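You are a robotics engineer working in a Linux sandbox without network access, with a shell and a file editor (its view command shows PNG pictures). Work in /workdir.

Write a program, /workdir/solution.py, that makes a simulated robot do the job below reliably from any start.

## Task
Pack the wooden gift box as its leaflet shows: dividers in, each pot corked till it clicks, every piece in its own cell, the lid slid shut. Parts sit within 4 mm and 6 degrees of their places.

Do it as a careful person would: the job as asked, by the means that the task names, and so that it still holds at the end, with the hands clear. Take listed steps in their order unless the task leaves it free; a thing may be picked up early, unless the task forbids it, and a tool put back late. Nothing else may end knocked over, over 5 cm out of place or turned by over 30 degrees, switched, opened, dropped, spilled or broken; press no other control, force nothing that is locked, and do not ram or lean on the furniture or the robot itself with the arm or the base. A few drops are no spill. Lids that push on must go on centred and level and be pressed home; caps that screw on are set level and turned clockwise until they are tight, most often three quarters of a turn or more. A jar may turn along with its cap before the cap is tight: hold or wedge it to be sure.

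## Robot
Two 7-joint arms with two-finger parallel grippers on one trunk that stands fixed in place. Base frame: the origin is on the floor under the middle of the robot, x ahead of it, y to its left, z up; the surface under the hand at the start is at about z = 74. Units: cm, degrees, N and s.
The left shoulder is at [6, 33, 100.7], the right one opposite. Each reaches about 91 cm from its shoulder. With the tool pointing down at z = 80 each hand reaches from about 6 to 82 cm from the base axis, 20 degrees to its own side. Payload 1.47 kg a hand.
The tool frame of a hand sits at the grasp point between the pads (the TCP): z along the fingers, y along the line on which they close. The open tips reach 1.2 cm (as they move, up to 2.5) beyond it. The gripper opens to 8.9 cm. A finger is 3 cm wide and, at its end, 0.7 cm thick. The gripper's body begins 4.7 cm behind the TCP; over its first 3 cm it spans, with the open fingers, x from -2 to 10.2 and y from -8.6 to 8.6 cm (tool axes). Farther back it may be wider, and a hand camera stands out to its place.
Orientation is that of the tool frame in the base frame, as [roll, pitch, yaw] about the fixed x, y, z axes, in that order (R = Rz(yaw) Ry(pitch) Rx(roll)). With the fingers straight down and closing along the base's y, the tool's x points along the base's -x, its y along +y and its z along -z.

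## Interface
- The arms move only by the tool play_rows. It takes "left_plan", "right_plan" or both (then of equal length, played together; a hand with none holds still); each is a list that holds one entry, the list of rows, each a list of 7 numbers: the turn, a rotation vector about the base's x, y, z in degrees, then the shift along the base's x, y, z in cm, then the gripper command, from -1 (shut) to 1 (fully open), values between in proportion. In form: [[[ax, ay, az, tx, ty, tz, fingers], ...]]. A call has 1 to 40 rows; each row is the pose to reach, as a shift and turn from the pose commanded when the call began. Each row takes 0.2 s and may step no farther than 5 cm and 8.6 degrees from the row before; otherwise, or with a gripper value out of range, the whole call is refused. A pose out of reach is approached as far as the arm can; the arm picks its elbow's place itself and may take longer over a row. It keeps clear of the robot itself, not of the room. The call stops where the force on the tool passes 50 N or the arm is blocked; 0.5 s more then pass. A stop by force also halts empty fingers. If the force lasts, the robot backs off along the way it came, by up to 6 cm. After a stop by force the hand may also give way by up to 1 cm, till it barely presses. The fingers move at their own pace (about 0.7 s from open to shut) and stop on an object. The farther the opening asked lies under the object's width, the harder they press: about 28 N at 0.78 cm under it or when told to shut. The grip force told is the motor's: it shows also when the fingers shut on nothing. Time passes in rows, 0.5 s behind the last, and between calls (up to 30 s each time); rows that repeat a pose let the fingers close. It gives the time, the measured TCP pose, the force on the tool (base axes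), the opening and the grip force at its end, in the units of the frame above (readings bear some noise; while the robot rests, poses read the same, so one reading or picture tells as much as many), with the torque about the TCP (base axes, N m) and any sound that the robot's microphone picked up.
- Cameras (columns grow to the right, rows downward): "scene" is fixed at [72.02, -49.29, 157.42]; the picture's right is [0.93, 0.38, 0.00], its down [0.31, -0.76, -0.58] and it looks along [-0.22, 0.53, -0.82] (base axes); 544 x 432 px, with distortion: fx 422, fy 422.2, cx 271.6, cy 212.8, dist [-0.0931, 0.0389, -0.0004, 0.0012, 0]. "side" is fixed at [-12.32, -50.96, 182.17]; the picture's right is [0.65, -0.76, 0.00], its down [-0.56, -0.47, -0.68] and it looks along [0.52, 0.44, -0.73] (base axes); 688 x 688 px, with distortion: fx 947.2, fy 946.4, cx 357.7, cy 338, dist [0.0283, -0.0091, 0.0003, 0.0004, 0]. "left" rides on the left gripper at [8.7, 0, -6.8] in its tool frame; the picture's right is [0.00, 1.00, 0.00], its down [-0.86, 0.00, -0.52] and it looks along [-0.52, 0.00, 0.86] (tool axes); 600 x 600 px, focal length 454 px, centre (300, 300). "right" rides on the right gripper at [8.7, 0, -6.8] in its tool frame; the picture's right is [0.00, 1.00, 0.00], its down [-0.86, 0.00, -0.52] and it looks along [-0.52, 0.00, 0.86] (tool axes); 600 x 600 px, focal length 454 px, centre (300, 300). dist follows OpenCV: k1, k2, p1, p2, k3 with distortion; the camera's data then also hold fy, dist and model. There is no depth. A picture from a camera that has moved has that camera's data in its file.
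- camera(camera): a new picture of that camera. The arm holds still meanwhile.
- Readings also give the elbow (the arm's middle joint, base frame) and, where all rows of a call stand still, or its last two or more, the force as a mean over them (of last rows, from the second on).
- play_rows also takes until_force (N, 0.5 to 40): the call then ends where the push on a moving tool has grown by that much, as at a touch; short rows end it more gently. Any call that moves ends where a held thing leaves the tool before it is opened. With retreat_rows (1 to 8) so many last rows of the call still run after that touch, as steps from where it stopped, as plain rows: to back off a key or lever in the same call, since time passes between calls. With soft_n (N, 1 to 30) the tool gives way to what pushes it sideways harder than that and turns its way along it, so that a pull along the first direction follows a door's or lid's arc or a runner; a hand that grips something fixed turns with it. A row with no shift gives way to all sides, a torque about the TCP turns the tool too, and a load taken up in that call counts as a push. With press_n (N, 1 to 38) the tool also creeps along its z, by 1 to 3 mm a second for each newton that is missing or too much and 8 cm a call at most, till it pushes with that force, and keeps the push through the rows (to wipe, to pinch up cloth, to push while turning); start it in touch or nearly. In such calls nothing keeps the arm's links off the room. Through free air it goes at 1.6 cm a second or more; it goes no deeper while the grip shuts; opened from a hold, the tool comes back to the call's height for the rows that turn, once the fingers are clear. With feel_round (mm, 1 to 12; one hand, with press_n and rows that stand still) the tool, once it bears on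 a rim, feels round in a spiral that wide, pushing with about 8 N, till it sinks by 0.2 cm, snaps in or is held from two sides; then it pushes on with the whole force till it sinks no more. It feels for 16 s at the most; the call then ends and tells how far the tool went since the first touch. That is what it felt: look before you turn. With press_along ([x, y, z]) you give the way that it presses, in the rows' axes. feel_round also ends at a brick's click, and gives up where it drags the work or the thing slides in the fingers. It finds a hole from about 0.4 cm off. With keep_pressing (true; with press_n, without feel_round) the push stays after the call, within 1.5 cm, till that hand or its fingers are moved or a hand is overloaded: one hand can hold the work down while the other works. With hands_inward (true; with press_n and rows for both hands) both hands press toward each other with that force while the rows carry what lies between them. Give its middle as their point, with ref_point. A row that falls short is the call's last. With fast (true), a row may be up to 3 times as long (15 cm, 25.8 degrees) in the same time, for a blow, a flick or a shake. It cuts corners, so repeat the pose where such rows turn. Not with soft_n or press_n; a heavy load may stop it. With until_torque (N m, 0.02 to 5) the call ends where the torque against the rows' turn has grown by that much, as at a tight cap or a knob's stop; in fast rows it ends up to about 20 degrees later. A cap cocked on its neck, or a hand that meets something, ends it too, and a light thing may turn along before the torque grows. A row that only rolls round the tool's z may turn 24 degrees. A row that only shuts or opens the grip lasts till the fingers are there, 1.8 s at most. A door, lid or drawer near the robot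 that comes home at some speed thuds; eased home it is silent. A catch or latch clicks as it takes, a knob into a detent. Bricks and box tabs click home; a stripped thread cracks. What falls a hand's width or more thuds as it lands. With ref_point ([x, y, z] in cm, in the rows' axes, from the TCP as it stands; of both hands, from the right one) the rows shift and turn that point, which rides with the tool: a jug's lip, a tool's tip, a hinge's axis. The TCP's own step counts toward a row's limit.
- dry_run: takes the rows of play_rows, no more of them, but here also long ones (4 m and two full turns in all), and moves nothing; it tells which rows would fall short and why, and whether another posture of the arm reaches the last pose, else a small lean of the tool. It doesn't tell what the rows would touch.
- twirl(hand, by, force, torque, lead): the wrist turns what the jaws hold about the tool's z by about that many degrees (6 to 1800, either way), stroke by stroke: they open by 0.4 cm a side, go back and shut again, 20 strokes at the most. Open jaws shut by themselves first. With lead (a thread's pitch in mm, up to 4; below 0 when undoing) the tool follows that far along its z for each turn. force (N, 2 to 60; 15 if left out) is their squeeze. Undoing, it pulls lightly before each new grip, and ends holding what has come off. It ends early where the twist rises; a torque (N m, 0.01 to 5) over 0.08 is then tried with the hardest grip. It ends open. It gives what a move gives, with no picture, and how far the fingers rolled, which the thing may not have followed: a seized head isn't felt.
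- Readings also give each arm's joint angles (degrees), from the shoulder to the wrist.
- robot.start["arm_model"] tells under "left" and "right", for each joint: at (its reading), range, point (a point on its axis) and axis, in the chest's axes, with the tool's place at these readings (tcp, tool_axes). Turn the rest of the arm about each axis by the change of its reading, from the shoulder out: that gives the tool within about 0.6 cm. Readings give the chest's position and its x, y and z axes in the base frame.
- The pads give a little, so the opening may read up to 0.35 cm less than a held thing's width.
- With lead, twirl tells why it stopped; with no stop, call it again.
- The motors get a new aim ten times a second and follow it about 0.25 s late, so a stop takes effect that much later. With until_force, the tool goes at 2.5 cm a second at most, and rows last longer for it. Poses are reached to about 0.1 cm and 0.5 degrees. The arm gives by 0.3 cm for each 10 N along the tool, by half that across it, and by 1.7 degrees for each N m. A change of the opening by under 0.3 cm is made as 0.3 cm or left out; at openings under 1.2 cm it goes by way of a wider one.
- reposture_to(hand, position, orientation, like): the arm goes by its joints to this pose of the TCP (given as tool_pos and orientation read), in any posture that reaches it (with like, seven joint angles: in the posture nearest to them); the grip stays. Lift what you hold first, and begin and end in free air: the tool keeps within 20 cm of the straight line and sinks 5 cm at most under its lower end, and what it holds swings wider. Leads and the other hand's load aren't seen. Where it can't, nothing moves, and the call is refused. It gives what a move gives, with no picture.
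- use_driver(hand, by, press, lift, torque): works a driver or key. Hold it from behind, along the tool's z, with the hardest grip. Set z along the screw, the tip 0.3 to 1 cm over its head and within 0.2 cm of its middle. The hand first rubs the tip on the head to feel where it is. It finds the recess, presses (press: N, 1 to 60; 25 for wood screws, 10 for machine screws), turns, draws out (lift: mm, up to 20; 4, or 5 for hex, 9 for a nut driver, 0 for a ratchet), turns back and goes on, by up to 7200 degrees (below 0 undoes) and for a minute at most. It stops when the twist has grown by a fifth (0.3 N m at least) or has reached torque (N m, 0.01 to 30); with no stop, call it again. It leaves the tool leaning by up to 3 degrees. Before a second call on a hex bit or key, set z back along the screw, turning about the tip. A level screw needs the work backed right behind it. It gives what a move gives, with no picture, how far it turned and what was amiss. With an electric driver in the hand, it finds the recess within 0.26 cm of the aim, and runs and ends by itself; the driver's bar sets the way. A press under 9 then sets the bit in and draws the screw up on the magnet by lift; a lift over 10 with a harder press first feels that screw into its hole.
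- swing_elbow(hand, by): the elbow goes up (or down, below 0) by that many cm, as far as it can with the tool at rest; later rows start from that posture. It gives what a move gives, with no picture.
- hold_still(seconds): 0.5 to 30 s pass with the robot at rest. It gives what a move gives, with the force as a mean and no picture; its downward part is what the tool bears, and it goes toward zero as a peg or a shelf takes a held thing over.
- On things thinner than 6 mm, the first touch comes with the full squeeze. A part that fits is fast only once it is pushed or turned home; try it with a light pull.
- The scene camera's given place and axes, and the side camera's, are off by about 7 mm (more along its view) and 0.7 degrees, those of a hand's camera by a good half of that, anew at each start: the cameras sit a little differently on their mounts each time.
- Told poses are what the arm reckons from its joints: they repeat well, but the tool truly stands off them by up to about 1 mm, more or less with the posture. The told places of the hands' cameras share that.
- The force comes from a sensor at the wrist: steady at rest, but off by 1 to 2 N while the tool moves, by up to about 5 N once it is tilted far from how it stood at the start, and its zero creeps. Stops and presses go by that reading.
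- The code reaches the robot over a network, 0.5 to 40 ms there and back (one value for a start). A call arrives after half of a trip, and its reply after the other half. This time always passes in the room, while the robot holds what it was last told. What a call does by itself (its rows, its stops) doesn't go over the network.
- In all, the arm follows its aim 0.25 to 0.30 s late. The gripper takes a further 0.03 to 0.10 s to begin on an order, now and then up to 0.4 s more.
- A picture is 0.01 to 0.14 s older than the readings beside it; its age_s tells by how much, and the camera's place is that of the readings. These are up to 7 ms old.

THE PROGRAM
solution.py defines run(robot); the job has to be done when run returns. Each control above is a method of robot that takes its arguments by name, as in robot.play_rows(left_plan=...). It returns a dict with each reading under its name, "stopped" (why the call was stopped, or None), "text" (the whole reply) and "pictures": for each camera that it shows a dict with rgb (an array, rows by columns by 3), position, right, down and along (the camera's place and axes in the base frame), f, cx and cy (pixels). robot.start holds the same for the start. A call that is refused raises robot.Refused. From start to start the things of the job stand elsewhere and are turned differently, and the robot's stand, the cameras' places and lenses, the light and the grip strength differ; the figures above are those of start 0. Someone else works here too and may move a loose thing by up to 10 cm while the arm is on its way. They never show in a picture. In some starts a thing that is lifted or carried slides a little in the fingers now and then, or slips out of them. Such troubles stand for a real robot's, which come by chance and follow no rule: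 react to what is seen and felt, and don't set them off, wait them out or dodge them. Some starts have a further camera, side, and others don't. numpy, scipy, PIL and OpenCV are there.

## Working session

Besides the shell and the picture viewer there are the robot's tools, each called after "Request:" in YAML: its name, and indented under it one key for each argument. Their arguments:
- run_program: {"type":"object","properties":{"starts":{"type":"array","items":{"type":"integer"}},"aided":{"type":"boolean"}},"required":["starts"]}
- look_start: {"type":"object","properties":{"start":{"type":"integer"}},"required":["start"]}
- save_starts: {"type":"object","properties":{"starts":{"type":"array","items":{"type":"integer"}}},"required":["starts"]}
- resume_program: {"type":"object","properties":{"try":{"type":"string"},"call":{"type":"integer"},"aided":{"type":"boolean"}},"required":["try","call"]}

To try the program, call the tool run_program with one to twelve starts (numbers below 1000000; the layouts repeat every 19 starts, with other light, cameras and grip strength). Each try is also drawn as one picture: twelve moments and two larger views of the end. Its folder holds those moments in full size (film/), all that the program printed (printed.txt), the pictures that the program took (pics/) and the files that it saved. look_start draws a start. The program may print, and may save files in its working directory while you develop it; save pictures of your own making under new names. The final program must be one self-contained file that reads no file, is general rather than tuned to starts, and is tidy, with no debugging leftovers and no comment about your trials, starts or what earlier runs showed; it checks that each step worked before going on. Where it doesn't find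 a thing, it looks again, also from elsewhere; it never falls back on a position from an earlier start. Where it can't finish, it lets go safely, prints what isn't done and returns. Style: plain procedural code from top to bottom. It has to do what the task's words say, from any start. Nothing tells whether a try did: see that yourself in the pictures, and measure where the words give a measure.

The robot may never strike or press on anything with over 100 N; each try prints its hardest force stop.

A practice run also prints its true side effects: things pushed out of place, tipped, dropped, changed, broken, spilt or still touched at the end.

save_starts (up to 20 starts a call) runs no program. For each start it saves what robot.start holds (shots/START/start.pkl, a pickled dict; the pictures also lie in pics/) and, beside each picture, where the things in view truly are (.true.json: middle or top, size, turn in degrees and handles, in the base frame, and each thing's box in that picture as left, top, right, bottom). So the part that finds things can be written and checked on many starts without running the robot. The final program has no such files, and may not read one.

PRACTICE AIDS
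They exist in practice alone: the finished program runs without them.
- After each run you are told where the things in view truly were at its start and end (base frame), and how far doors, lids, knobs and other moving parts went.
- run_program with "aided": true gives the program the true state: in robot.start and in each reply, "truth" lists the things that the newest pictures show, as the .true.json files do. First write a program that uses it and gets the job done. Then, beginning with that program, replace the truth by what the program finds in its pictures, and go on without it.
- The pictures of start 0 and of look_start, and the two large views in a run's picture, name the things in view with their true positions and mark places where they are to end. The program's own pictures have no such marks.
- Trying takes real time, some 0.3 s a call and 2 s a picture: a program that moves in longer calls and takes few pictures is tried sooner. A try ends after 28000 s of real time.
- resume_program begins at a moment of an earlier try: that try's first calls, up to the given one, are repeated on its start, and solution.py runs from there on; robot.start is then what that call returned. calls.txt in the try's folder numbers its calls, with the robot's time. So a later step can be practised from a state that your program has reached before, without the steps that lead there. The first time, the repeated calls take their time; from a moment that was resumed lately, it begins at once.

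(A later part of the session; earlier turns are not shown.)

View /workdir/tmp/m.png

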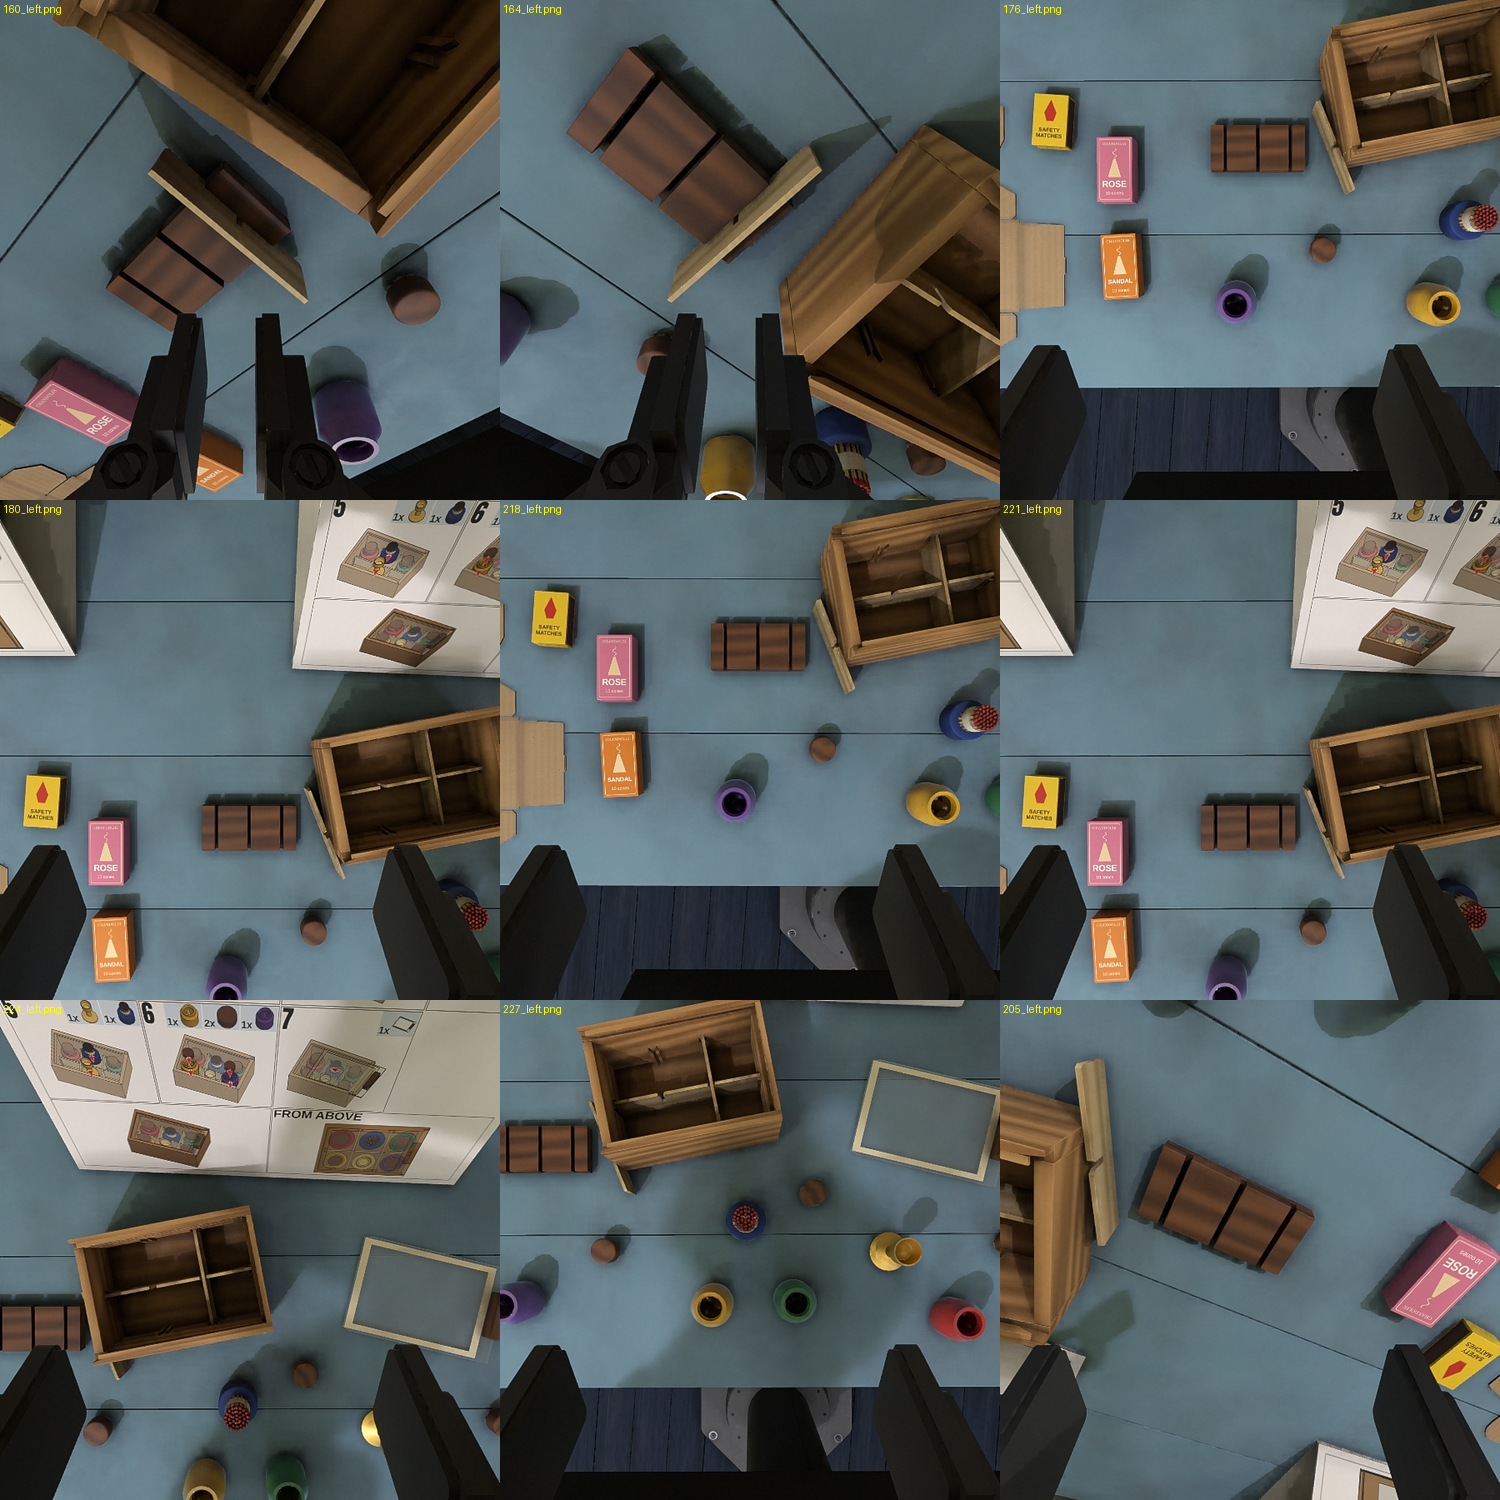

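```bash
cd /workdir && cat > tmp/e038.txt <<'E'
400,60.1 8.1 65,60.1 8.0 65,59.0 5.7 -25,61.2 10.5 -25,55.5 4.4,59.9 14.0,64.8 11.7,60.4 2.2,62.6 6.9,57.8 9.1,60.2 8.3 65
402,62.1 2.2 -101,62.2 2.1 -101,62.7 4.8 -12,61.6 -0.4 -11,65.8 6.8,63.5 -3.5,58.5 -2.4,60.7 7.9,59.6 2.6,64.8 1.7,62.1 1.9 -102
403,58.2 -6.3 90,58.2 -6.3 90,58.2 -8.9 -180,58.1 -3.6 -180,55.4 -11.5,55.4 -0.9,60.8 -1.0,60.8 -11.5,60.9 -6.2,55.6 -6.2,58.1 -6.1 90
404,58.1 -4.0 -62,58.1 -4.0 -62,56.8 -1.6 28,59.3 -6.3 28,57.9 1.9,63.0 -7.5,58.2 -9.9,53.3 -0.6,55.8 -5.2,60.4 -2.7,58.1 -4.2 -62
405,54.4 -1.6 -105,54.4 -1.6 -105,55.0 0.9 -15,53.7 -4.1 -15,58.3 2.8,55.6 -7.4,50.5 -6.0,53.1 4.2,51.9 -1.0,57.0 -2.3,54.3 -1.8 -105
406,58.1 -5.6 -89,58.1 -5.6 91,58.0 -2.9 1,58.1 -8.3 1,60.6 -0.3,60.9 -10.8,55.6 -10.9,55.3 -0.4,55.6 -5.7,60.8 -5.5,58.0 -5.8 -89
407,60.3 12.1 -92,60.3 12.1 -92,60.5 14.7 -2,60.3 9.4 -2,63.3 17.3,62.9 6.7,57.5 7.0,57.9 17.4,57.7 12.2,63.0 12.0,60.3 11.9 -92
408,53.8 -7.7 85,53.8 -7.7 85,53.6 -10.4 -5,54.1 -5.1 -5,50.8 -12.8,51.6 -2.2,56.9 -2.7,56.1 -13.2,56.5 -7.9,51.3 -7.5,53.8 -7.5 85
409,60.3 -6.0 80,60.3 -6.0 80,59.8 -8.6 170,60.7 -3.4 170,56.7 -10.7,58.4 -0.4,63.9 -1.1,61.9 -11.7,62.8 -6.5,57.7 -5.5,60.3 -5.8 80
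E
python3 tmp/chk.py tmp/e038.txt; wc -l src/*.py; cat src/a_head.py src/b_shapes.py
```

```text
400 worst 0.16 match angle 0.0 [0.1  0.02 0.02 0.04 0.04 0.1  0.14 0.13 0.16 0.02]
402 worst 0.19 green angle 1.0 [0.14 0.09 0.01 0.13 0.19 0.1  0.19 0.15 0.1  0.11]
403 worst 0.18 green angle 0.0 [0.   0.05 0.11 0.18 0.18 0.05 0.11 0.11 0.11 0.1 ]
404 worst 0.10 lid angle 0.0 [0.   0.08 0.06 0.06 0.1  0.05 0.05 0.06 0.07 0.1 ]
405 worst 0.11 yellow angle 0.0 [0.   0.1  0.06 0.05 0.01 0.05 0.11 0.1  0.04 0.05]
406 worst 0.16 burner angle 0.0 [0.   0.07 0.07 0.07 0.08 0.07 0.08 0.16 0.07 0.1 ]
407 worst 0.17 red angle 0.0 [0.   0.12 0.11 0.17 0.14 0.11 0.11 0.05 0.05 0.01]
408 worst 0.14 match angle 0.0 [0.   0.07 0.08 0.11 0.02 0.05 0.12 0.07 0.14 0.02]
409 worst 0.23 green angle 0.0 [0.   0.04 0.06 0.09 0.23 0.16 0.09 0.12 0.04 0.03]
    75 src/a_head.py
   104 src/b_shapes.py
   395 src/c_see.py
   183 src/d_arm.py
   431 src/e_world.py
   427 src/f_hand.py
   129 src/g_box.py
   286 src/h_job.py
   101 src/x_dev.py
  2131 total
"""Pack the wooden gift box: dividers, corked pots, burner and match holder, then the lid.

Lengths are in cm, angles in degrees, poses are 4 x 4 matrices in the base frame.
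"""
import contextlib
import itertools

import cv2
import numpy as np
from scipy import ndimage
from scipy.optimize import least_squares
from scipy.spatial.transform import Rotation

TABLE = 74.0
SIDE = {'left': 1, 'right': -1}
UP = np.array([0.0, 0.0, 1.0])


# ---------------------------------------------------------------- poses

def frame(shift=(0, 0, 0), yaw=0.0, pitch=0.0, roll=0.0):
    pose = np.eye(4)
    pose[:3, :3] = Rotation.from_euler('xyz', [roll, pitch, yaw], degrees=True).as_matrix()
    pose[:3, 3] = shift
    return pose


def apply(pose, points):
    return np.asarray(points, float) @ pose[:3, :3].T + pose[:3, 3]


def inverse(pose):
    return np.linalg.inv(pose)


def shifted(pose, shift):
    return frame(shift) @ pose


def nudged(pose, step):
    """The pose turned about its origin by the rotation vector step[:3] and shifted by step[3:]."""
    moved = pose.copy()
    moved[:3, :3] = Rotation.from_rotvec(step[:3], degrees=True).as_matrix() @ pose[:3, :3]
    moved[:3, 3] += step[3:]
    return moved


def step_between(a, b):
    turn = Rotation.from_matrix(b[:3, :3] @ a[:3, :3].T).as_rotvec(degrees=True)
    return np.r_[turn, b[:3, 3] - a[:3, 3]]


def distance(a, b):
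    return np.linalg.norm(a[:3, 3] - b[:3, 3])


def is_near(a, b, shift, turn):
    return distance(a, b) < shift and np.linalg.norm(step_between(a, b)[:3]) < turn


def tilt(pose):
    return np.degrees(np.arccos(np.clip(pose[2, 2], -1, 1)))


def heading(vector):
    return np.degrees(np.arctan2(vector[1], vector[0]))


def wrap(angle):
    return (angle + 180) % 360 - 180


def lattice(*axes):
    return np.array(list(itertools.product(*axes)), float)


# ---------------------------------------------------------------- shapes
# A shape has convex parts (points, colour), the main one first, and further edges (start, end, open side).

# Against the colour of the table: hue, its half width, and the least saturation in a thing's middle and at its
# outline, where glossy things fade.
COLOURS = {'red': (-8, 14, 0.45, 0.3), 'green': (-130, 21, 0.22, 0.15), 'purple': (42, 23, 0.22, 0.15),
           'blue': (95, 28, 0.16, 0.12), 'yellow': (-65, 12, 0.6, 0.36), 'cork': (-40, 15, 0.36, 0.3),
           'wood': (-52, 17, 0.42, 0.42), 'ply': (-49, 12, 0.38, 0.36), 'cream': (-48, 23, 0.22, 0.22)}
POTS = ('red', 'green', 'yellow', 'purple')
LENGTH = {'long': 15.5, 'short': 10.2}
DIVIDER_HEIGHT, CORKED_HEIGHT = 3.4, 5.85
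BOX_FLOOR, RIB_TOP, DIVIDER_TOP, BOX_SILL, BOX_TOP = 0.6, 3.3, 4.0, 6.6, 7.48
HANDLE = 7.6
# Where the notches of a divider are, and its upright pose in the axes of the same divider lying flat.
NOTCHES = {'long': lattice((-2.65, 2.65), [0], (2.3, 2.6, 2.9)), 'short': lattice([0], [0], (0.5, 0.8, 1.1))}
LAID = frame((0, -DIVIDER_HEIGHT / 2, 0.15), roll=-90)


def block(xs, ys, zs):
    return lattice(xs, ys, zs)


def bounds(shape):
    points = np.vstack([points for points, _ in shape['parts']])
    return points.min(axis=0), points.max(axis=0)


def heights(shape, pose):
    """How far over the table the shape begins and ends at this pose."""
    z = np.concatenate([apply(pose, points)[:, 2] for points, _ in shape['parts']]) - TABLE
    return z.min(), z.max()


def turned(*profile):
    """Rings round the z axis, one for each (radius, height)."""
    angle = np.radians(np.arange(0, 360, 7.5))
    return np.vstack([np.c_[r * np.cos(angle), r * np.sin(angle), np.full(48, z)] for r, z in profile])


def tip(width):
    """How far the finger tips reach beyond the TCP at this opening."""
    return np.sqrt(5.5 ** 2 - (width / 2 - 0.9) ** 2) - 3.054


def divider_part(kind, y=0.0, z=0.0):
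    return block((-LENGTH[kind] / 2, LENGTH[kind] / 2), (y - 0.15, y + 0.15), (z, z + DIVIDER_HEIGHT)), 'ply'


def make_shapes():
    pot = turned((2.15, 0), (2.21, 0.3), (2.21, 2.95), (1.64, 4.4))
    head = turned((1.4, 0.7), (1.4, 1.9), (1.25, 2.08))
    stand = block((-2.6, 2.6), (-5.1, 5.1), (0, 1.3)), 'cork'
    parts = {
        'cork': [(head, 'cork'), (turned((1.0, 0), (1.15, 0.3), (1.15, 0.7)), 'plug')],
        'burner': [(turned((2.07, 0), (2.16, 0.3), (0.9, 1.1)), 'yellow'), (turned((0.55, 1.1), (0.55, 3)), 'yellow'),
                   (turned((0.55, 3), (1.35, 4), (1.31, 5.6)), 'yellow')],
        'match holder': [(turned((2.08, 0), (2.15, 0.2), (2.17, 2.2), (1.82, 2.7)), 'blue'),
                         (turned((1.31, 2.7), (1.3, 5.2), (1.13, 5.6)), 'matches')],
        'stand': [stand],
        'rack': [stand, *(divider_part(kind, y, 0.4) for kind, y in (('short', -3.6), ('short', 0), ('long', 3.6)))],
        'box': [(np.vstack([block((-8.7, 8.7), (-6.04, 6.04), (0, BOX_SILL)),
                            block((-8.7, 6.5), (-6.04, 6.04), [BOX_TOP])]), 'wood')],
        'lid': [(block((-8.4, 6.74), (-5.2, 5.2), [0.33]), 'cream'),
                (block((6.8, 8.4), (-2.5, 2.5), (0.3, 2.1)), 'cork')],
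    }
    for kind in LENGTH:
        parts[kind] = [divider_part(kind)]
        parts[kind + ' flat'] = [(apply(LAID, divider_part(kind)[0]), 'ply')]
    for colour in POTS:
        parts[colour + ' pot'] = [(pot, colour)]
        parts[colour + ' corked'] = [(pot, colour), (head + 3.73 * UP, 'cork')]
    shapes = {name: {'parts': parts[name], 'edges': []} for name in parts}
    for side in (1, -1):
        shapes['box']['edges'].append(((-7.8, side * 5.15, BOX_TOP), (7.3, side * 5.15, BOX_TOP), (0, -side, 0)))
        shapes['lid']['edges'].append(((-7.2, side * 4.57, 0.33), (5.6, side * 4.57, 0.33), (0, 0, 0)))
    shapes['box']['edges'] += [((-8.2, -4.8, BOX_TOP), (-8.2, 4.8, BOX_TOP), (0.1, 0, 0)),
                               ((7.8, -4.8, BOX_SILL), (7.8, 4.8, BOX_SILL), (-0.1, 0, 0))]
    shapes['lid']['edges'] += [((x, -4.3, 0.33), (x, 4.3, 0.33), (0, 0, 0)) for x in (-7.57, 5.91)]
    return shapes


SHAPES = make_shapes()
ROUND = {name for name in SHAPES if len(SHAPES[name]['parts'][0][0]) > 48}

BOX_WALLS = [block((-8.7, 8.7), (-6.04, 6.04), (0, BOX_FLOOR)),
             block((-8.7, 8.7), (5.15, 6.04), (0, BOX_TOP)), block((-8.7, 8.7), (-6.04, -5.15), (0, BOX_TOP)),
             block((-8.7, -7.8), (-6.04, 6.04), (0, BOX_TOP)), block((7.8, 8.7), (-6.04, 6.04), (0, BOX_SILL))]

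# For each kind of shape: the height of the finger tips over its foot, and its width there.
GRIPS = {'cork': (0.7, 2.74), 'pot': (1.2, 4.4), 'corked': (4.55, 2.74), 'burner': (3.3, 2.75), 'holder': (3.3, 2.6),
         'long': (1.3, 0.3), 'short': (1.3, 0.3), 'flat': (0.02, 3.4), 'lid': (0.5, 1.6), 'box': (6.3, 0.9)}
# For a round thing that has fallen over: its width, and how far along it the fingers go from its top and its foot.
BANDS = {'cork': [(2.74, 0.25, 1.85)], 'pot': [(4.4, 0.8, 3.3)], 'corked': [(4.4, 0.8, 3.3), (2.74, 4.55, None)],
         'burner': [(2.75, 3.3, None), (4.3, None, 1.5)], 'holder': [(4.3, 0.3, 2.6), (2.6, 3.0, None)]}
# Where the dividers stand in their rack.
SLOTS = {'long divider': 3.6, 'first short divider': 0, 'second short divider': -3.6}
# Where each piece goes, in the box's axes (x points to the end where the lid enters), in the leaflet's order.
DIVIDERS = {'long divider': (0, 0), 'first short divider': (-2.65, 90), 'second short divider': (2.65, 90)}
CELLS = {'red pot': (-5.3, 2.65), 'green pot': (5.3, 2.65), 'burner': (0, -2.65), 'match holder': (0, 2.65),
         'yellow pot': (-5.3, -2.65), 'purple pot': (5.3, -2.65)}
# The lid's middle along the box: when it is shut, when its far edge is on the sill, and when it rests on the rims.
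LID_SHUT, LID_OUT, LID_REST = 0.25, 16.65, -1.5
```

```bash
cd /workdir && cat src/g_box.py
```

```text
# ---------------------------------------------------------------- where the box has to stand

SLANT = 22


def fixed_obstacles():
    return obstacles(*(name for name in STATE['things'] if name != 'stand'))


def divider_rests(name):
    """Poses in the box's axes at which a divider stands along a rim."""
    rims = [(-0.5, 5.6, 0), (-0.5, -5.6, 0)] + [(-8.45, 0, 90)] * ('short' in name)
    return [frame((x, y, BOX_TOP), yaw + flip) for x, y, yaw in rims for flip in (0, 180)]


def divider_ways(name, maps, spare=0.0):
    """The ways to bring a divider into the box: its merit, the hand, its grip, its rest on a rim and its seat."""
    box, (x, yaw), ways = pose_of('box'), DIVIDERS[name], []
    holds = [(0, hand, load['grip']) for hand, load in STATE['held'].items() if load['name'] == name]
    if not holds:
        around = obstacles(*list(DIVIDERS)[:list(DIVIDERS).index(name) + 1])
        holds = [(rank(hand, pose_of(name) @ grip, width, around), hand, grip)
                 for hand in SIDE for grip, width in grips(name)]
    for (merit, hand, grip), flip in itertools.product([hold for hold in holds if hold[0] >= 0], (0, 180)):
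        seat = frame((x, 0, BOX_FLOOR), yaw + flip)
        if all(reaches(hand, box @ seat @ frame(yaw=turn) @ grip, spare) for turn in (0, SLANT)):
            for rest in divider_rests(name):
                poses = [box @ place @ grip for place in (rest, seat)]
                clear = min(rank(hand, pose, 0.3, maps) for pose in poses)
                if clear > 1 and reaches(hand, poses[0], spare):
                    ease = min(6, *(slack(hand, pose) for pose in poses)) / 6 - len(line(hand, *poses)) / 25
                    ways.append((min(merit, clear) + ease, hand, grip, rest, seat))
    return ways


def cell_poses(hand, name, maps, spare=0.0):
    """Tool poses over a cell that this hand reaches, closing along the box; their height is still to be set."""
    poses = [pose_of('box') @ pointing_down((*CELLS[name], 6.5), yaw) for yaw in (90, 270)]
    return [pose for pose in poses if reaches(hand, pose, spare) and rank(hand, pose, 1.5, maps) > 1]


def brace_poses(hand, maps, spare=0.0):
    """Tool poses at which this hand bears on the closed end of the box, with its arm on its own side."""
    box = pose_of('box')
    poses = [box @ pointing_down((-8.45, 0, BOX_TOP + tip(0)), yaw) for yaw in (0, 25, -25, 50, -50)]
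    return [pose for pose in poses if box[1, 0] * SIDE[hand] < 0.1 and reaches(hand, pose, spare)
            and rank(hand, pose, 0, maps) > 2]


def lid_ways(hand, maps, spare=0.0):
    """The ways to hold the lid with which this hand can slide it in, while the other holds the box down."""
    places = [pose_of('box') @ frame((x, 0, BOX_SILL)) for x in (LID_OUT + 1, LID_OUT / 2, LID_REST)]
    points = body_points(SHAPES['lid'])
    return [(grip, width) for grip, width in grips('lid')
            if all(reaches(hand, place @ grip, spare) for place in places)
            and all(room(maps, apply(place, np.vstack([points, apply(grip, hand_points(width))]))) > 3
                    for place in places) and brace_poses(other(hand), maps, spare)]


def box_suits(maps, spare):
    """Whether the box stands so that it can be filled or, once it is full, shut."""
    unpacked = [name for name in (*CELLS, *DIVIDERS) if name not in STATE['packed']]
    if not unpacked:
        return any(lid_ways(hand, maps, spare) for hand in SIDE)
    return all(any(cell_poses(hand, name, maps, spare) for hand in SIDE) if name in CELLS
               else divider_ways(name, maps, spare) for name in unpacked)


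def drag_ways(source, target, maps):
    """The ways to drag the box past all that is fixed: the hand, its grip, the cells swept, the loose things there."""
    corners, loose = SHAPES['box']['parts'][0][0], loose_things()
    fixed = obstacles('box', *loose)[0] > 0
    for hand, (grip, width) in itertools.product(free_hands(), grips('box')):
        way = [source @ grip] + line(hand, source @ grip, target @ grip, 1.5)
        if all(rank(hand, pose, width, maps) > 1 for pose in [way[0], way[-1], *way[2:-1:2]]):
            cells = [footprint(apply(pose @ inverse(grip), corners)) > 0 for pose in way]
            swept = cv2.dilate(np.any(cells, axis=0).astype(np.uint8), disc(2)) > 0
            goal = cv2.dilate(cells[-1].astype(np.uint8), disc(4)) > 0
            swept = swept & (cv2.dilate(cells[0].astype(np.uint8), disc(2)) == 0) | np.any(cells[1:], axis=0) | goal
            if not (swept & fixed).any():
                yield hand, grip, swept, [name for name in loose if (swept & loose[name]).any()]


def plan_drag(maps):
    """The cheapest drag to a place where the box suits, counting its length, its turn and the things in its way."""
    source, best, least = pose_of('box'), None, np.inf
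    places = lattice(np.arange(40, 73, 2), np.arange(-30, 31, 2), np.arange(-180, 180, 12))
    lengths = np.linalg.norm(places[:, :2] - source[:2, 3], axis=1) + abs(places[:, 2]) / 8
    outline = lattice(np.linspace(-9.7, 9.7, 9), np.linspace(-7, 7, 7), [0.5])
    for length, (x, y, turn) in sorted(zip(lengths, places.tolist())):
        if length > least:
            break
        target = frame((x, y, TABLE), heading(source[:3, 0]) + turn)
        put('box', 'box', target)
        suits = overlap(maps[:1], apply(target, outline)).max() < 0 and box_suits(maps, 1.5)
        put('box', 'box', source)
        for hand, grip, swept, names in drag_ways(source, target, maps) if suits else ():
            if length + 8 * len(names) < least:
                best, least = (target, hand, grip, swept, names), length + 8 * len(names)
    if not best:
        raise Trouble('there is no way to bring the box to a better place')
    return best


def check_box(hand):
    """Measure the box from above. Returns the views."""
    views = views_from(hand, poses_round(hand, pose_of('box')[:3, 3])[1:3])
    check_place(views, 'box', 1.5, 0.5)
    return views


def settle_box():
    """Drag the box by its wall, but only if its cells are out of reach or the lid has no room to slide in."""
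    maps = fixed_obstacles()
    if box_suits(maps, 0.0):
        return
    target, hand, grip, swept, names = plan_drag(maps)
    for name in names:
        shift_thing(name, within_grasp(SIDE, grips(name)), swept)
    take(hand, 'box', grip, GRIPS['box'][1])
    stopped = play(hand, line(hand, tool_pose(hand), shifted(holding_at(hand, target), 0.1 * UP), 0.6), until_force=15)
    place = load_pose(hand)
    let_go(hand, 1.2)
    put('box', 'box', frame((*place[:2, 3], TABLE), heading(place[:3, 0])))
    if stopped:
        raise Trouble('the box met something as it was dragged')
    check_box(hand)
```

```bash
cd /workdir && cat src/h_job.py
```

```text
# ---------------------------------------------------------------- the job

def pack(name):
    STATE['contents'] += [apply(inverse(pose_of('box')), points) for points in solids(name)]
    STATE['packed'].append(name)
    del STATE['things'][name]


def right_divider(name):
    """Free a divider that has fallen. If it lies flat, bring it upright into the hand that reaches the box best."""
    if max(best_grip(hand, name)[0] for hand in SIDE) < max(0, least_room(name)):
        raise draw_clear(name, grips(name))
    if kind_of(name) == 'flat':
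        giver = max(SIDE, key=lambda hand: np.linalg.norm(from_shoulder(hand, pose_of('box')[:3, 3])))
        if best_grip(giver, name)[0] < 0:
            shift_thing(name, within_grasp([giver], grips(name)))
        take(giver, name, *best_grip(giver, name)[1:])
        hand_over(giver)


def start_divider(hand, name, rest, seat):
    """Lower the held divider into the box at a slant, square it up, and lead it into its slots. Returns if it is in."""
    def at(height, slant):
        return holding_at(hand, pose_of('box') @ seat @ frame((0, 0, height - BOX_FLOOR), slant))
    hover_over(hand, 'box', lambda box: holding_at(hand, box @ rest @ frame((0, 0, SLIDE))), 0.33)
    reseat(hand, pose_of('box') @ rest)
    hover_over(hand, 'box', lambda box: at(BOX_TOP + SLIDE, SLANT), 0.5)
    over_ribs, lowest = (4.1, BOX_FLOOR) if 'long' in name else (4.8, DIVIDER_TOP - GRIPS['short'][0] + 0.15)
    if feel(hand, at(over_ribs, SLANT), 4) > 0.3:
        return False
    twist = STATE['reply'][hand + '_moment'][2]
    go(hand, at(over_ribs, 0))
    jammed = abs(STATE['reply'][hand + '_moment'][2] - twist) > 0.05
    if not jammed and lowest + feel(hand, at(lowest, 0), 6, 0.25) < RIB_TOP - 0.2:
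        return True
    go(hand, at(over_ribs, 0))
    go(hand, at(over_ribs, SLANT))
    return False


def fit_divider(name):
    """Set a divider into its slots, and press on its top to feel that it is right down."""
    ways = divider_ways(name, fixed_obstacles())
    if not ways:
        raise Trouble(f'no hand can bring the {name} to the box')
    _, hand, grip, rest, seat = max(ways, key=lambda way: way[0])
    if hand in free_hands():
        take(hand, name, grip, GRIPS[kind_of(name)][1])
        rise(hand, tool_pose(hand)[2, 3] + 2.5, 0.8)
    park(other(hand))
    if not any(start_divider(hand, name, rest, seat) for _ in range(4)):
        raise Trouble(f'the {name} did not enter its slots')
    let_go(hand, 1.2)
    set_fingers(hand, 0)
    on_top = shifted(tool_pose(hand), (TABLE + DIVIDER_TOP + tip(0) - tool_pose(hand)[2, 3]) * UP)
    if feel(hand, shifted(on_top, -0.5 * UP), 10, 0.25) > 0.75:
        raise Trouble(f'the {name} does not go right down')
    rise(hand, TABLE + BOX_TOP + 4, 1.5)
    put(name, wanted()[name], pose_of('box') @ seat)
    pack(name)


def mouth_ways():
    """The ways to hold a cork in the mouth of a pot."""
    return [(pointing_down((0, 0, 6.7), yaw), GRIPS['cork'][1]) for yaw in range(0, 360, 10)]


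def hands_for_mouth(name):
    """The hands that reach the mouth of the pot, which is brought nearer if there is none."""
    if all(best_grip(hand, name, mouth_ways())[0] < 0 for hand in SIDE):
        shift_thing(name, within_grasp(SIDE, mouth_ways()))
    return [hand for hand in SIDE if best_grip(hand, name, mouth_ways())[0] >= 0]


def cork(name):
    """Set a cork into the pot where it stands, feeling round for the mouth if it meets the rim."""
    corks = [which for which in STATE['things'] if which.startswith('cork')]
    if not corks:
        raise Trouble('no cork was found')

    def merit(choice):
        hand, which = choice
        return np.clip(best_grip(hand, which)[0], -6, 3) - distance(pose_of(which), pose_of(name)) / 15
    hand, which = max(itertools.product(hands_for_mouth(name), corks), key=merit)
    take(hand, which, *bring_near(which, hand))
    over = best_grip(hand, name, mouth_ways())[1]
    spin = frame(yaw=heading(over[:3, 1]) - heading(STATE['held'][hand]['grip'][:3, 1]))

    def at(pot, height):
        return holding_at(hand, pot @ frame((0, 0, height)) @ spin)
    hover_over(hand, name, lambda pot: at(pot, 7.0), 0.35)
    STATE['heard'] = ''
    early = feel(hand, at(pose_of(name), 3.3), 7, 0.2)
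    if not 0.15 < early < 2.0:
        raise Trouble(f'the cork did not enter the {name}')
    if early > 0.75:
        play(hand, [tool_pose(hand)] * 4, press_n=10, feel_round=5)
    let_go(hand)
    del STATE['things'][which]
    put(name, name.replace(' pot', ' corked'), pose_of(name))
    STATE['corked'][name] = which
    if 'snap' in STATE['heard']:
        STATE['clicked'].append(name)


def press_cork(name):
    """Press on the cork's top with shut fingers until it clicks."""
    hand = min(hands_for_mouth(name), key=lambda hand: distance(tool_pose(hand), pose_of(name)))
    over = best_grip(hand, name, mouth_ways())[1]
    on_top = shifted(over, (CORKED_HEIGHT + tip(0) - over[2, 3]) * UP)
    park(other(hand))
    set_fingers(hand, 0)
    hover_over(hand, name, lambda pot: shifted(pot @ on_top, 4.2 * UP), 0.3)
    STATE['heard'] = ''
    if not 0.1 < feel(hand, shifted(pose_of(name) @ on_top, -0.4 * UP), 5, 0.25) < 1.0:
        del STATE['corked'][name]
        raise Trouble(f'the cork does not sit in the {name}')
    for force in (20, 30, 38):
        if 'snap' not in STATE['heard']:
            play(hand, [tool_pose(hand)] * 8, press_n=force)
    if 'snap' not in STATE['heard']:
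        feel(hand, shifted(pose_of(name) @ on_top, -1.6 * UP), 40, 0.1)
    rise(hand, pose_of(name)[2, 3] + on_top[2, 3] + 2.5, 1.0)
    if 'snap' not in STATE['heard']:
        raise Trouble(f'the cork of the {name} did not click')
    STATE['clicked'].append(name)


def fit_piece(name):
    """Stand a piece in its cell. The fingers open only a little, so that they guide it as it settles."""
    maps = fixed_obstacles()
    hand = max((hand for hand in SIDE if cell_poses(hand, name, maps)),
               key=lambda hand: min(best_grip(hand, name)[0], 3) - distance(tool_pose(hand), pose_of(name)) / 50)
    take(hand, name, *bring_near(name, hand))
    over = max(cell_poses(hand, name, maps),
               key=lambda pose: min(rank(hand, pose, 2.7, maps), 4) - len(line(hand, tool_pose(hand), pose)) / 50)
    spin = frame(yaw=heading((inverse(pose_of('box')) @ over)[:3, 1]) - heading(STATE['held'][hand]['grip'][:3, 1]))

    def at(box, height):
        return holding_at(hand, box @ frame((*CELLS[name], height)) @ spin)
    hover_over(hand, 'box', lambda box: at(box, BOX_TOP + SLIDE), 0.5)
    if feel(hand, at(pose_of('box'), BOX_FLOOR - 0.15), 5, 0.3) > SLIDE + 0.2:
        raise Trouble(f'the {name} did not go down into its cell')
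    let_go(hand, 0.37)
    put(name, wanted()[name], pose_of('box') @ frame((*CELLS[name], BOX_FLOOR)))
    pack(name)


def hold_box_down(hand):
    """Bear on the closed end of the box with shut fingers, and keep pressing."""
    poses, along = brace_poses(hand, fixed_obstacles()), pose_of('box')[:3, 0]
    pose = max(poses, key=lambda pose: min(slack(hand, pose), 8) - pose[:3, 0] @ along)
    set_fingers(hand, 0)
    swing_to(hand, raised(pose, HIGH))
    go(hand, shifted(pose, 1.5 * UP))
    if not 0.2 < feel(hand, shifted(pose, -0.6 * UP), 5, 0.25) < 1.0:
        raise Trouble(f'the {hand} hand did not find the rim of the box')
    play(hand, [tool_pose(hand)] * 6, press_n=18, keep_pressing=True)


def lid_at(hand, x, height, dip=0.0, y=0.0):
    """The tool pose that holds the lid so far along the box, with its far edge dipped by that angle."""
    handle = frame((x + HANDLE, y, height), pitch=-dip)
    return holding_at(hand, pose_of('box') @ handle @ frame((-HANDLE, 0, 0)))


def start_lid(hand):
    """Lay the lid's far edge on the sill, and start it in the grooves."""
    hover_over(hand, 'box', lambda box: lid_at(hand, LID_REST, BOX_TOP + SLIDE), 0.4)
    reseat(hand, pose_of('box') @ frame((LID_REST, 0, BOX_TOP)))
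    hover_over(hand, 'box', lambda box: lid_at(hand, 2, BOX_TOP + SLIDE), 0.4)
    go(hand, lid_at(hand, LID_OUT, BOX_TOP + 1.2, 1))
    hold_box_down(other(hand))
    for y, lift in ((0, 0), (0.15, 0), (-0.15, 0), (0, 0.15), (0, -0.15)):
        go(hand, lid_at(hand, LID_OUT, BOX_SILL + 0.18 + lift, 1, y), 0.3)
        if feel(hand, lid_at(hand, LID_OUT - 4, BOX_SILL + 0.08 + lift, 0.3, y), 9, 0.2) < 1.2:
            return
        go(hand, lid_at(hand, LID_OUT, BOX_SILL + 0.18 + lift, 1, y), 0.3)
    raise Trouble('the lid did not enter its grooves')


def fit_lid():
    """Slide the lid home by its handle while the other hand holds the box down, and see that it is shut."""
    maps, started = fixed_obstacles(), abs(pose_of('lid')[2, 3] - TABLE - BOX_SILL) < 0.1
    hand = max(SIDE, key=lambda hand: (bool(lid_ways(hand, maps)), best_grip(hand, 'lid', lid_ways(hand, maps))[0]))
    take(hand, 'lid', *bring_near('lid', hand, lid_ways(hand, maps)))
    if started:
        hold_box_down(other(hand))
    else:
        start_lid(hand)
    feel(hand, lid_at(hand, LID_SHUT + 2, BOX_SILL + 0.08), 14, 0.3)
    feel(hand, lid_at(hand, LID_SHUT - 1.5, BOX_SILL + 0.08, -0.6), 12, 0.15)
    let_go(hand, 1.2)
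    clear_hands()
    views = check_box(hand)
    put('lid', 'lid', pose_of('box') @ frame((LID_SHUT, 0, BOX_SILL)))
    check_place(views, 'lid', 0.8, 0.35)
    if apply(inverse(pose_of('box')), pose_of('lid')[:3, 3])[0] > LID_SHUT + 0.2:
        raise Trouble('the lid is not shut')
    pack('lid')


def clear_hands():
    """Take both hands straight up. Empty ones first let go of what they touch, and a lid stays in its grooves."""
    for hand in SIDE:
        if STATE['held'].get(hand, {}).get('name') == 'lid' and within('box', apply(load_pose(hand), (-8, 0, 0.5))):
            let_go(hand, 1.2)
        if tool_pose(hand)[2, 3] < HIGH - 0.5:
            if hand in free_hands():
                set_fingers(hand, min(OPEN, max(STATE['opening'][hand], width_of(hand) + 0.5)))
            rise(hand, HIGH, 1.5)


def in_its_cell(name):
    place = apply(inverse(pose_of('box')), pose_of(name)[:3, 3])
    return name in CELLS and np.linalg.norm(place[:2] - CELLS[name]) < 0.35 and place[2] < BOX_FLOOR + 0.6


def in_rack(name):
    return tilt(pose_of(name)) < 6 and kind_of(name) != 'flat' and within('stand', pose_of(name)[:3, 3])


def look_anew():
    """Look the table over, put down what a hand holds, and right what has fallen. A divider is tried once more."""
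    clear_hands()
    survey()
    for hand, load in list(STATE['held'].items()):
        if load['shape'] in LENGTH and not load.get('tried'):
            load['tried'] = True
            continue
        set_aside(hand)
        if load['name'] in DIVIDERS or tilt(pose_of(load['name'])) > 1:
            raise doubt(load['name'], f"the {load['name']} was put down to be gripped anew")
    for name in [name for name in DIVIDERS if name in STATE['things'] and not in_rack(name)]:
        right_divider(name)
    for name in [name for name, thing in STATE['things'].items() if thing['shape'] in ROUND]:
        stand_up(name)
        if in_its_cell(name):
            pack(name)
        elif pose_of(name)[2, 3] > TABLE + 0.1:
            shift_thing(name, within_grasp(SIDE, grips(name)))


def next_step():
    """Do the first thing that is still to be done: the dividers, the corks, the pieces, the lid."""
    dividers, pieces = ([name for name in names if name not in STATE['packed']] for names in (DIVIDERS, CELLS))
    pots = [name for name in pieces if name.endswith('pot') and name not in STATE['clicked']]
    settle_box()
    if dividers:
        fit_divider(dividers[0])
    elif pots and pots[0] not in STATE['corked']:
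        cork(pots[0])
    elif pots:
        press_cork(pots[0])
    elif pieces:
        fit_piece(pieces[0])
    else:
        fit_lid()


def run(robot):
    STATE.update(robot=robot, reply=robot.start, heard='', opening={'left': OPEN, 'right': OPEN}, lens={},
                 calibrated=False, things={}, held={}, corked={}, clicked=[], packed=[], contents=[], last={},
                 refused=[], missed=None)
    steps, troubles, lost = [*DIVIDERS, *CELLS, 'lid'], [], True
    while len(STATE['packed']) < len(steps) and len(troubles) < 14 and not any(troubles.count(t) > 3 for t in troubles):
        try:
            if lost:
                look_anew()
            lost = False
            next_step()
        except (Trouble, robot.Refused) as trouble:
            print(f'Looking again: {trouble}.')
            troubles.append(str(trouble))
            lost = True
    for hand in SIDE:
        try:
            clear_hands()
            if hand in STATE['held']:
                set_aside(hand)
            park(hand)
        except (Trouble, robot.Refused) as trouble:
            print(f'While letting go: {trouble}.')
    left = [name for name in steps if name not in STATE['packed']]
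    print('Not done: ' + ', '.join(left) + '.' if left else 'The box is packed and shut.')
```

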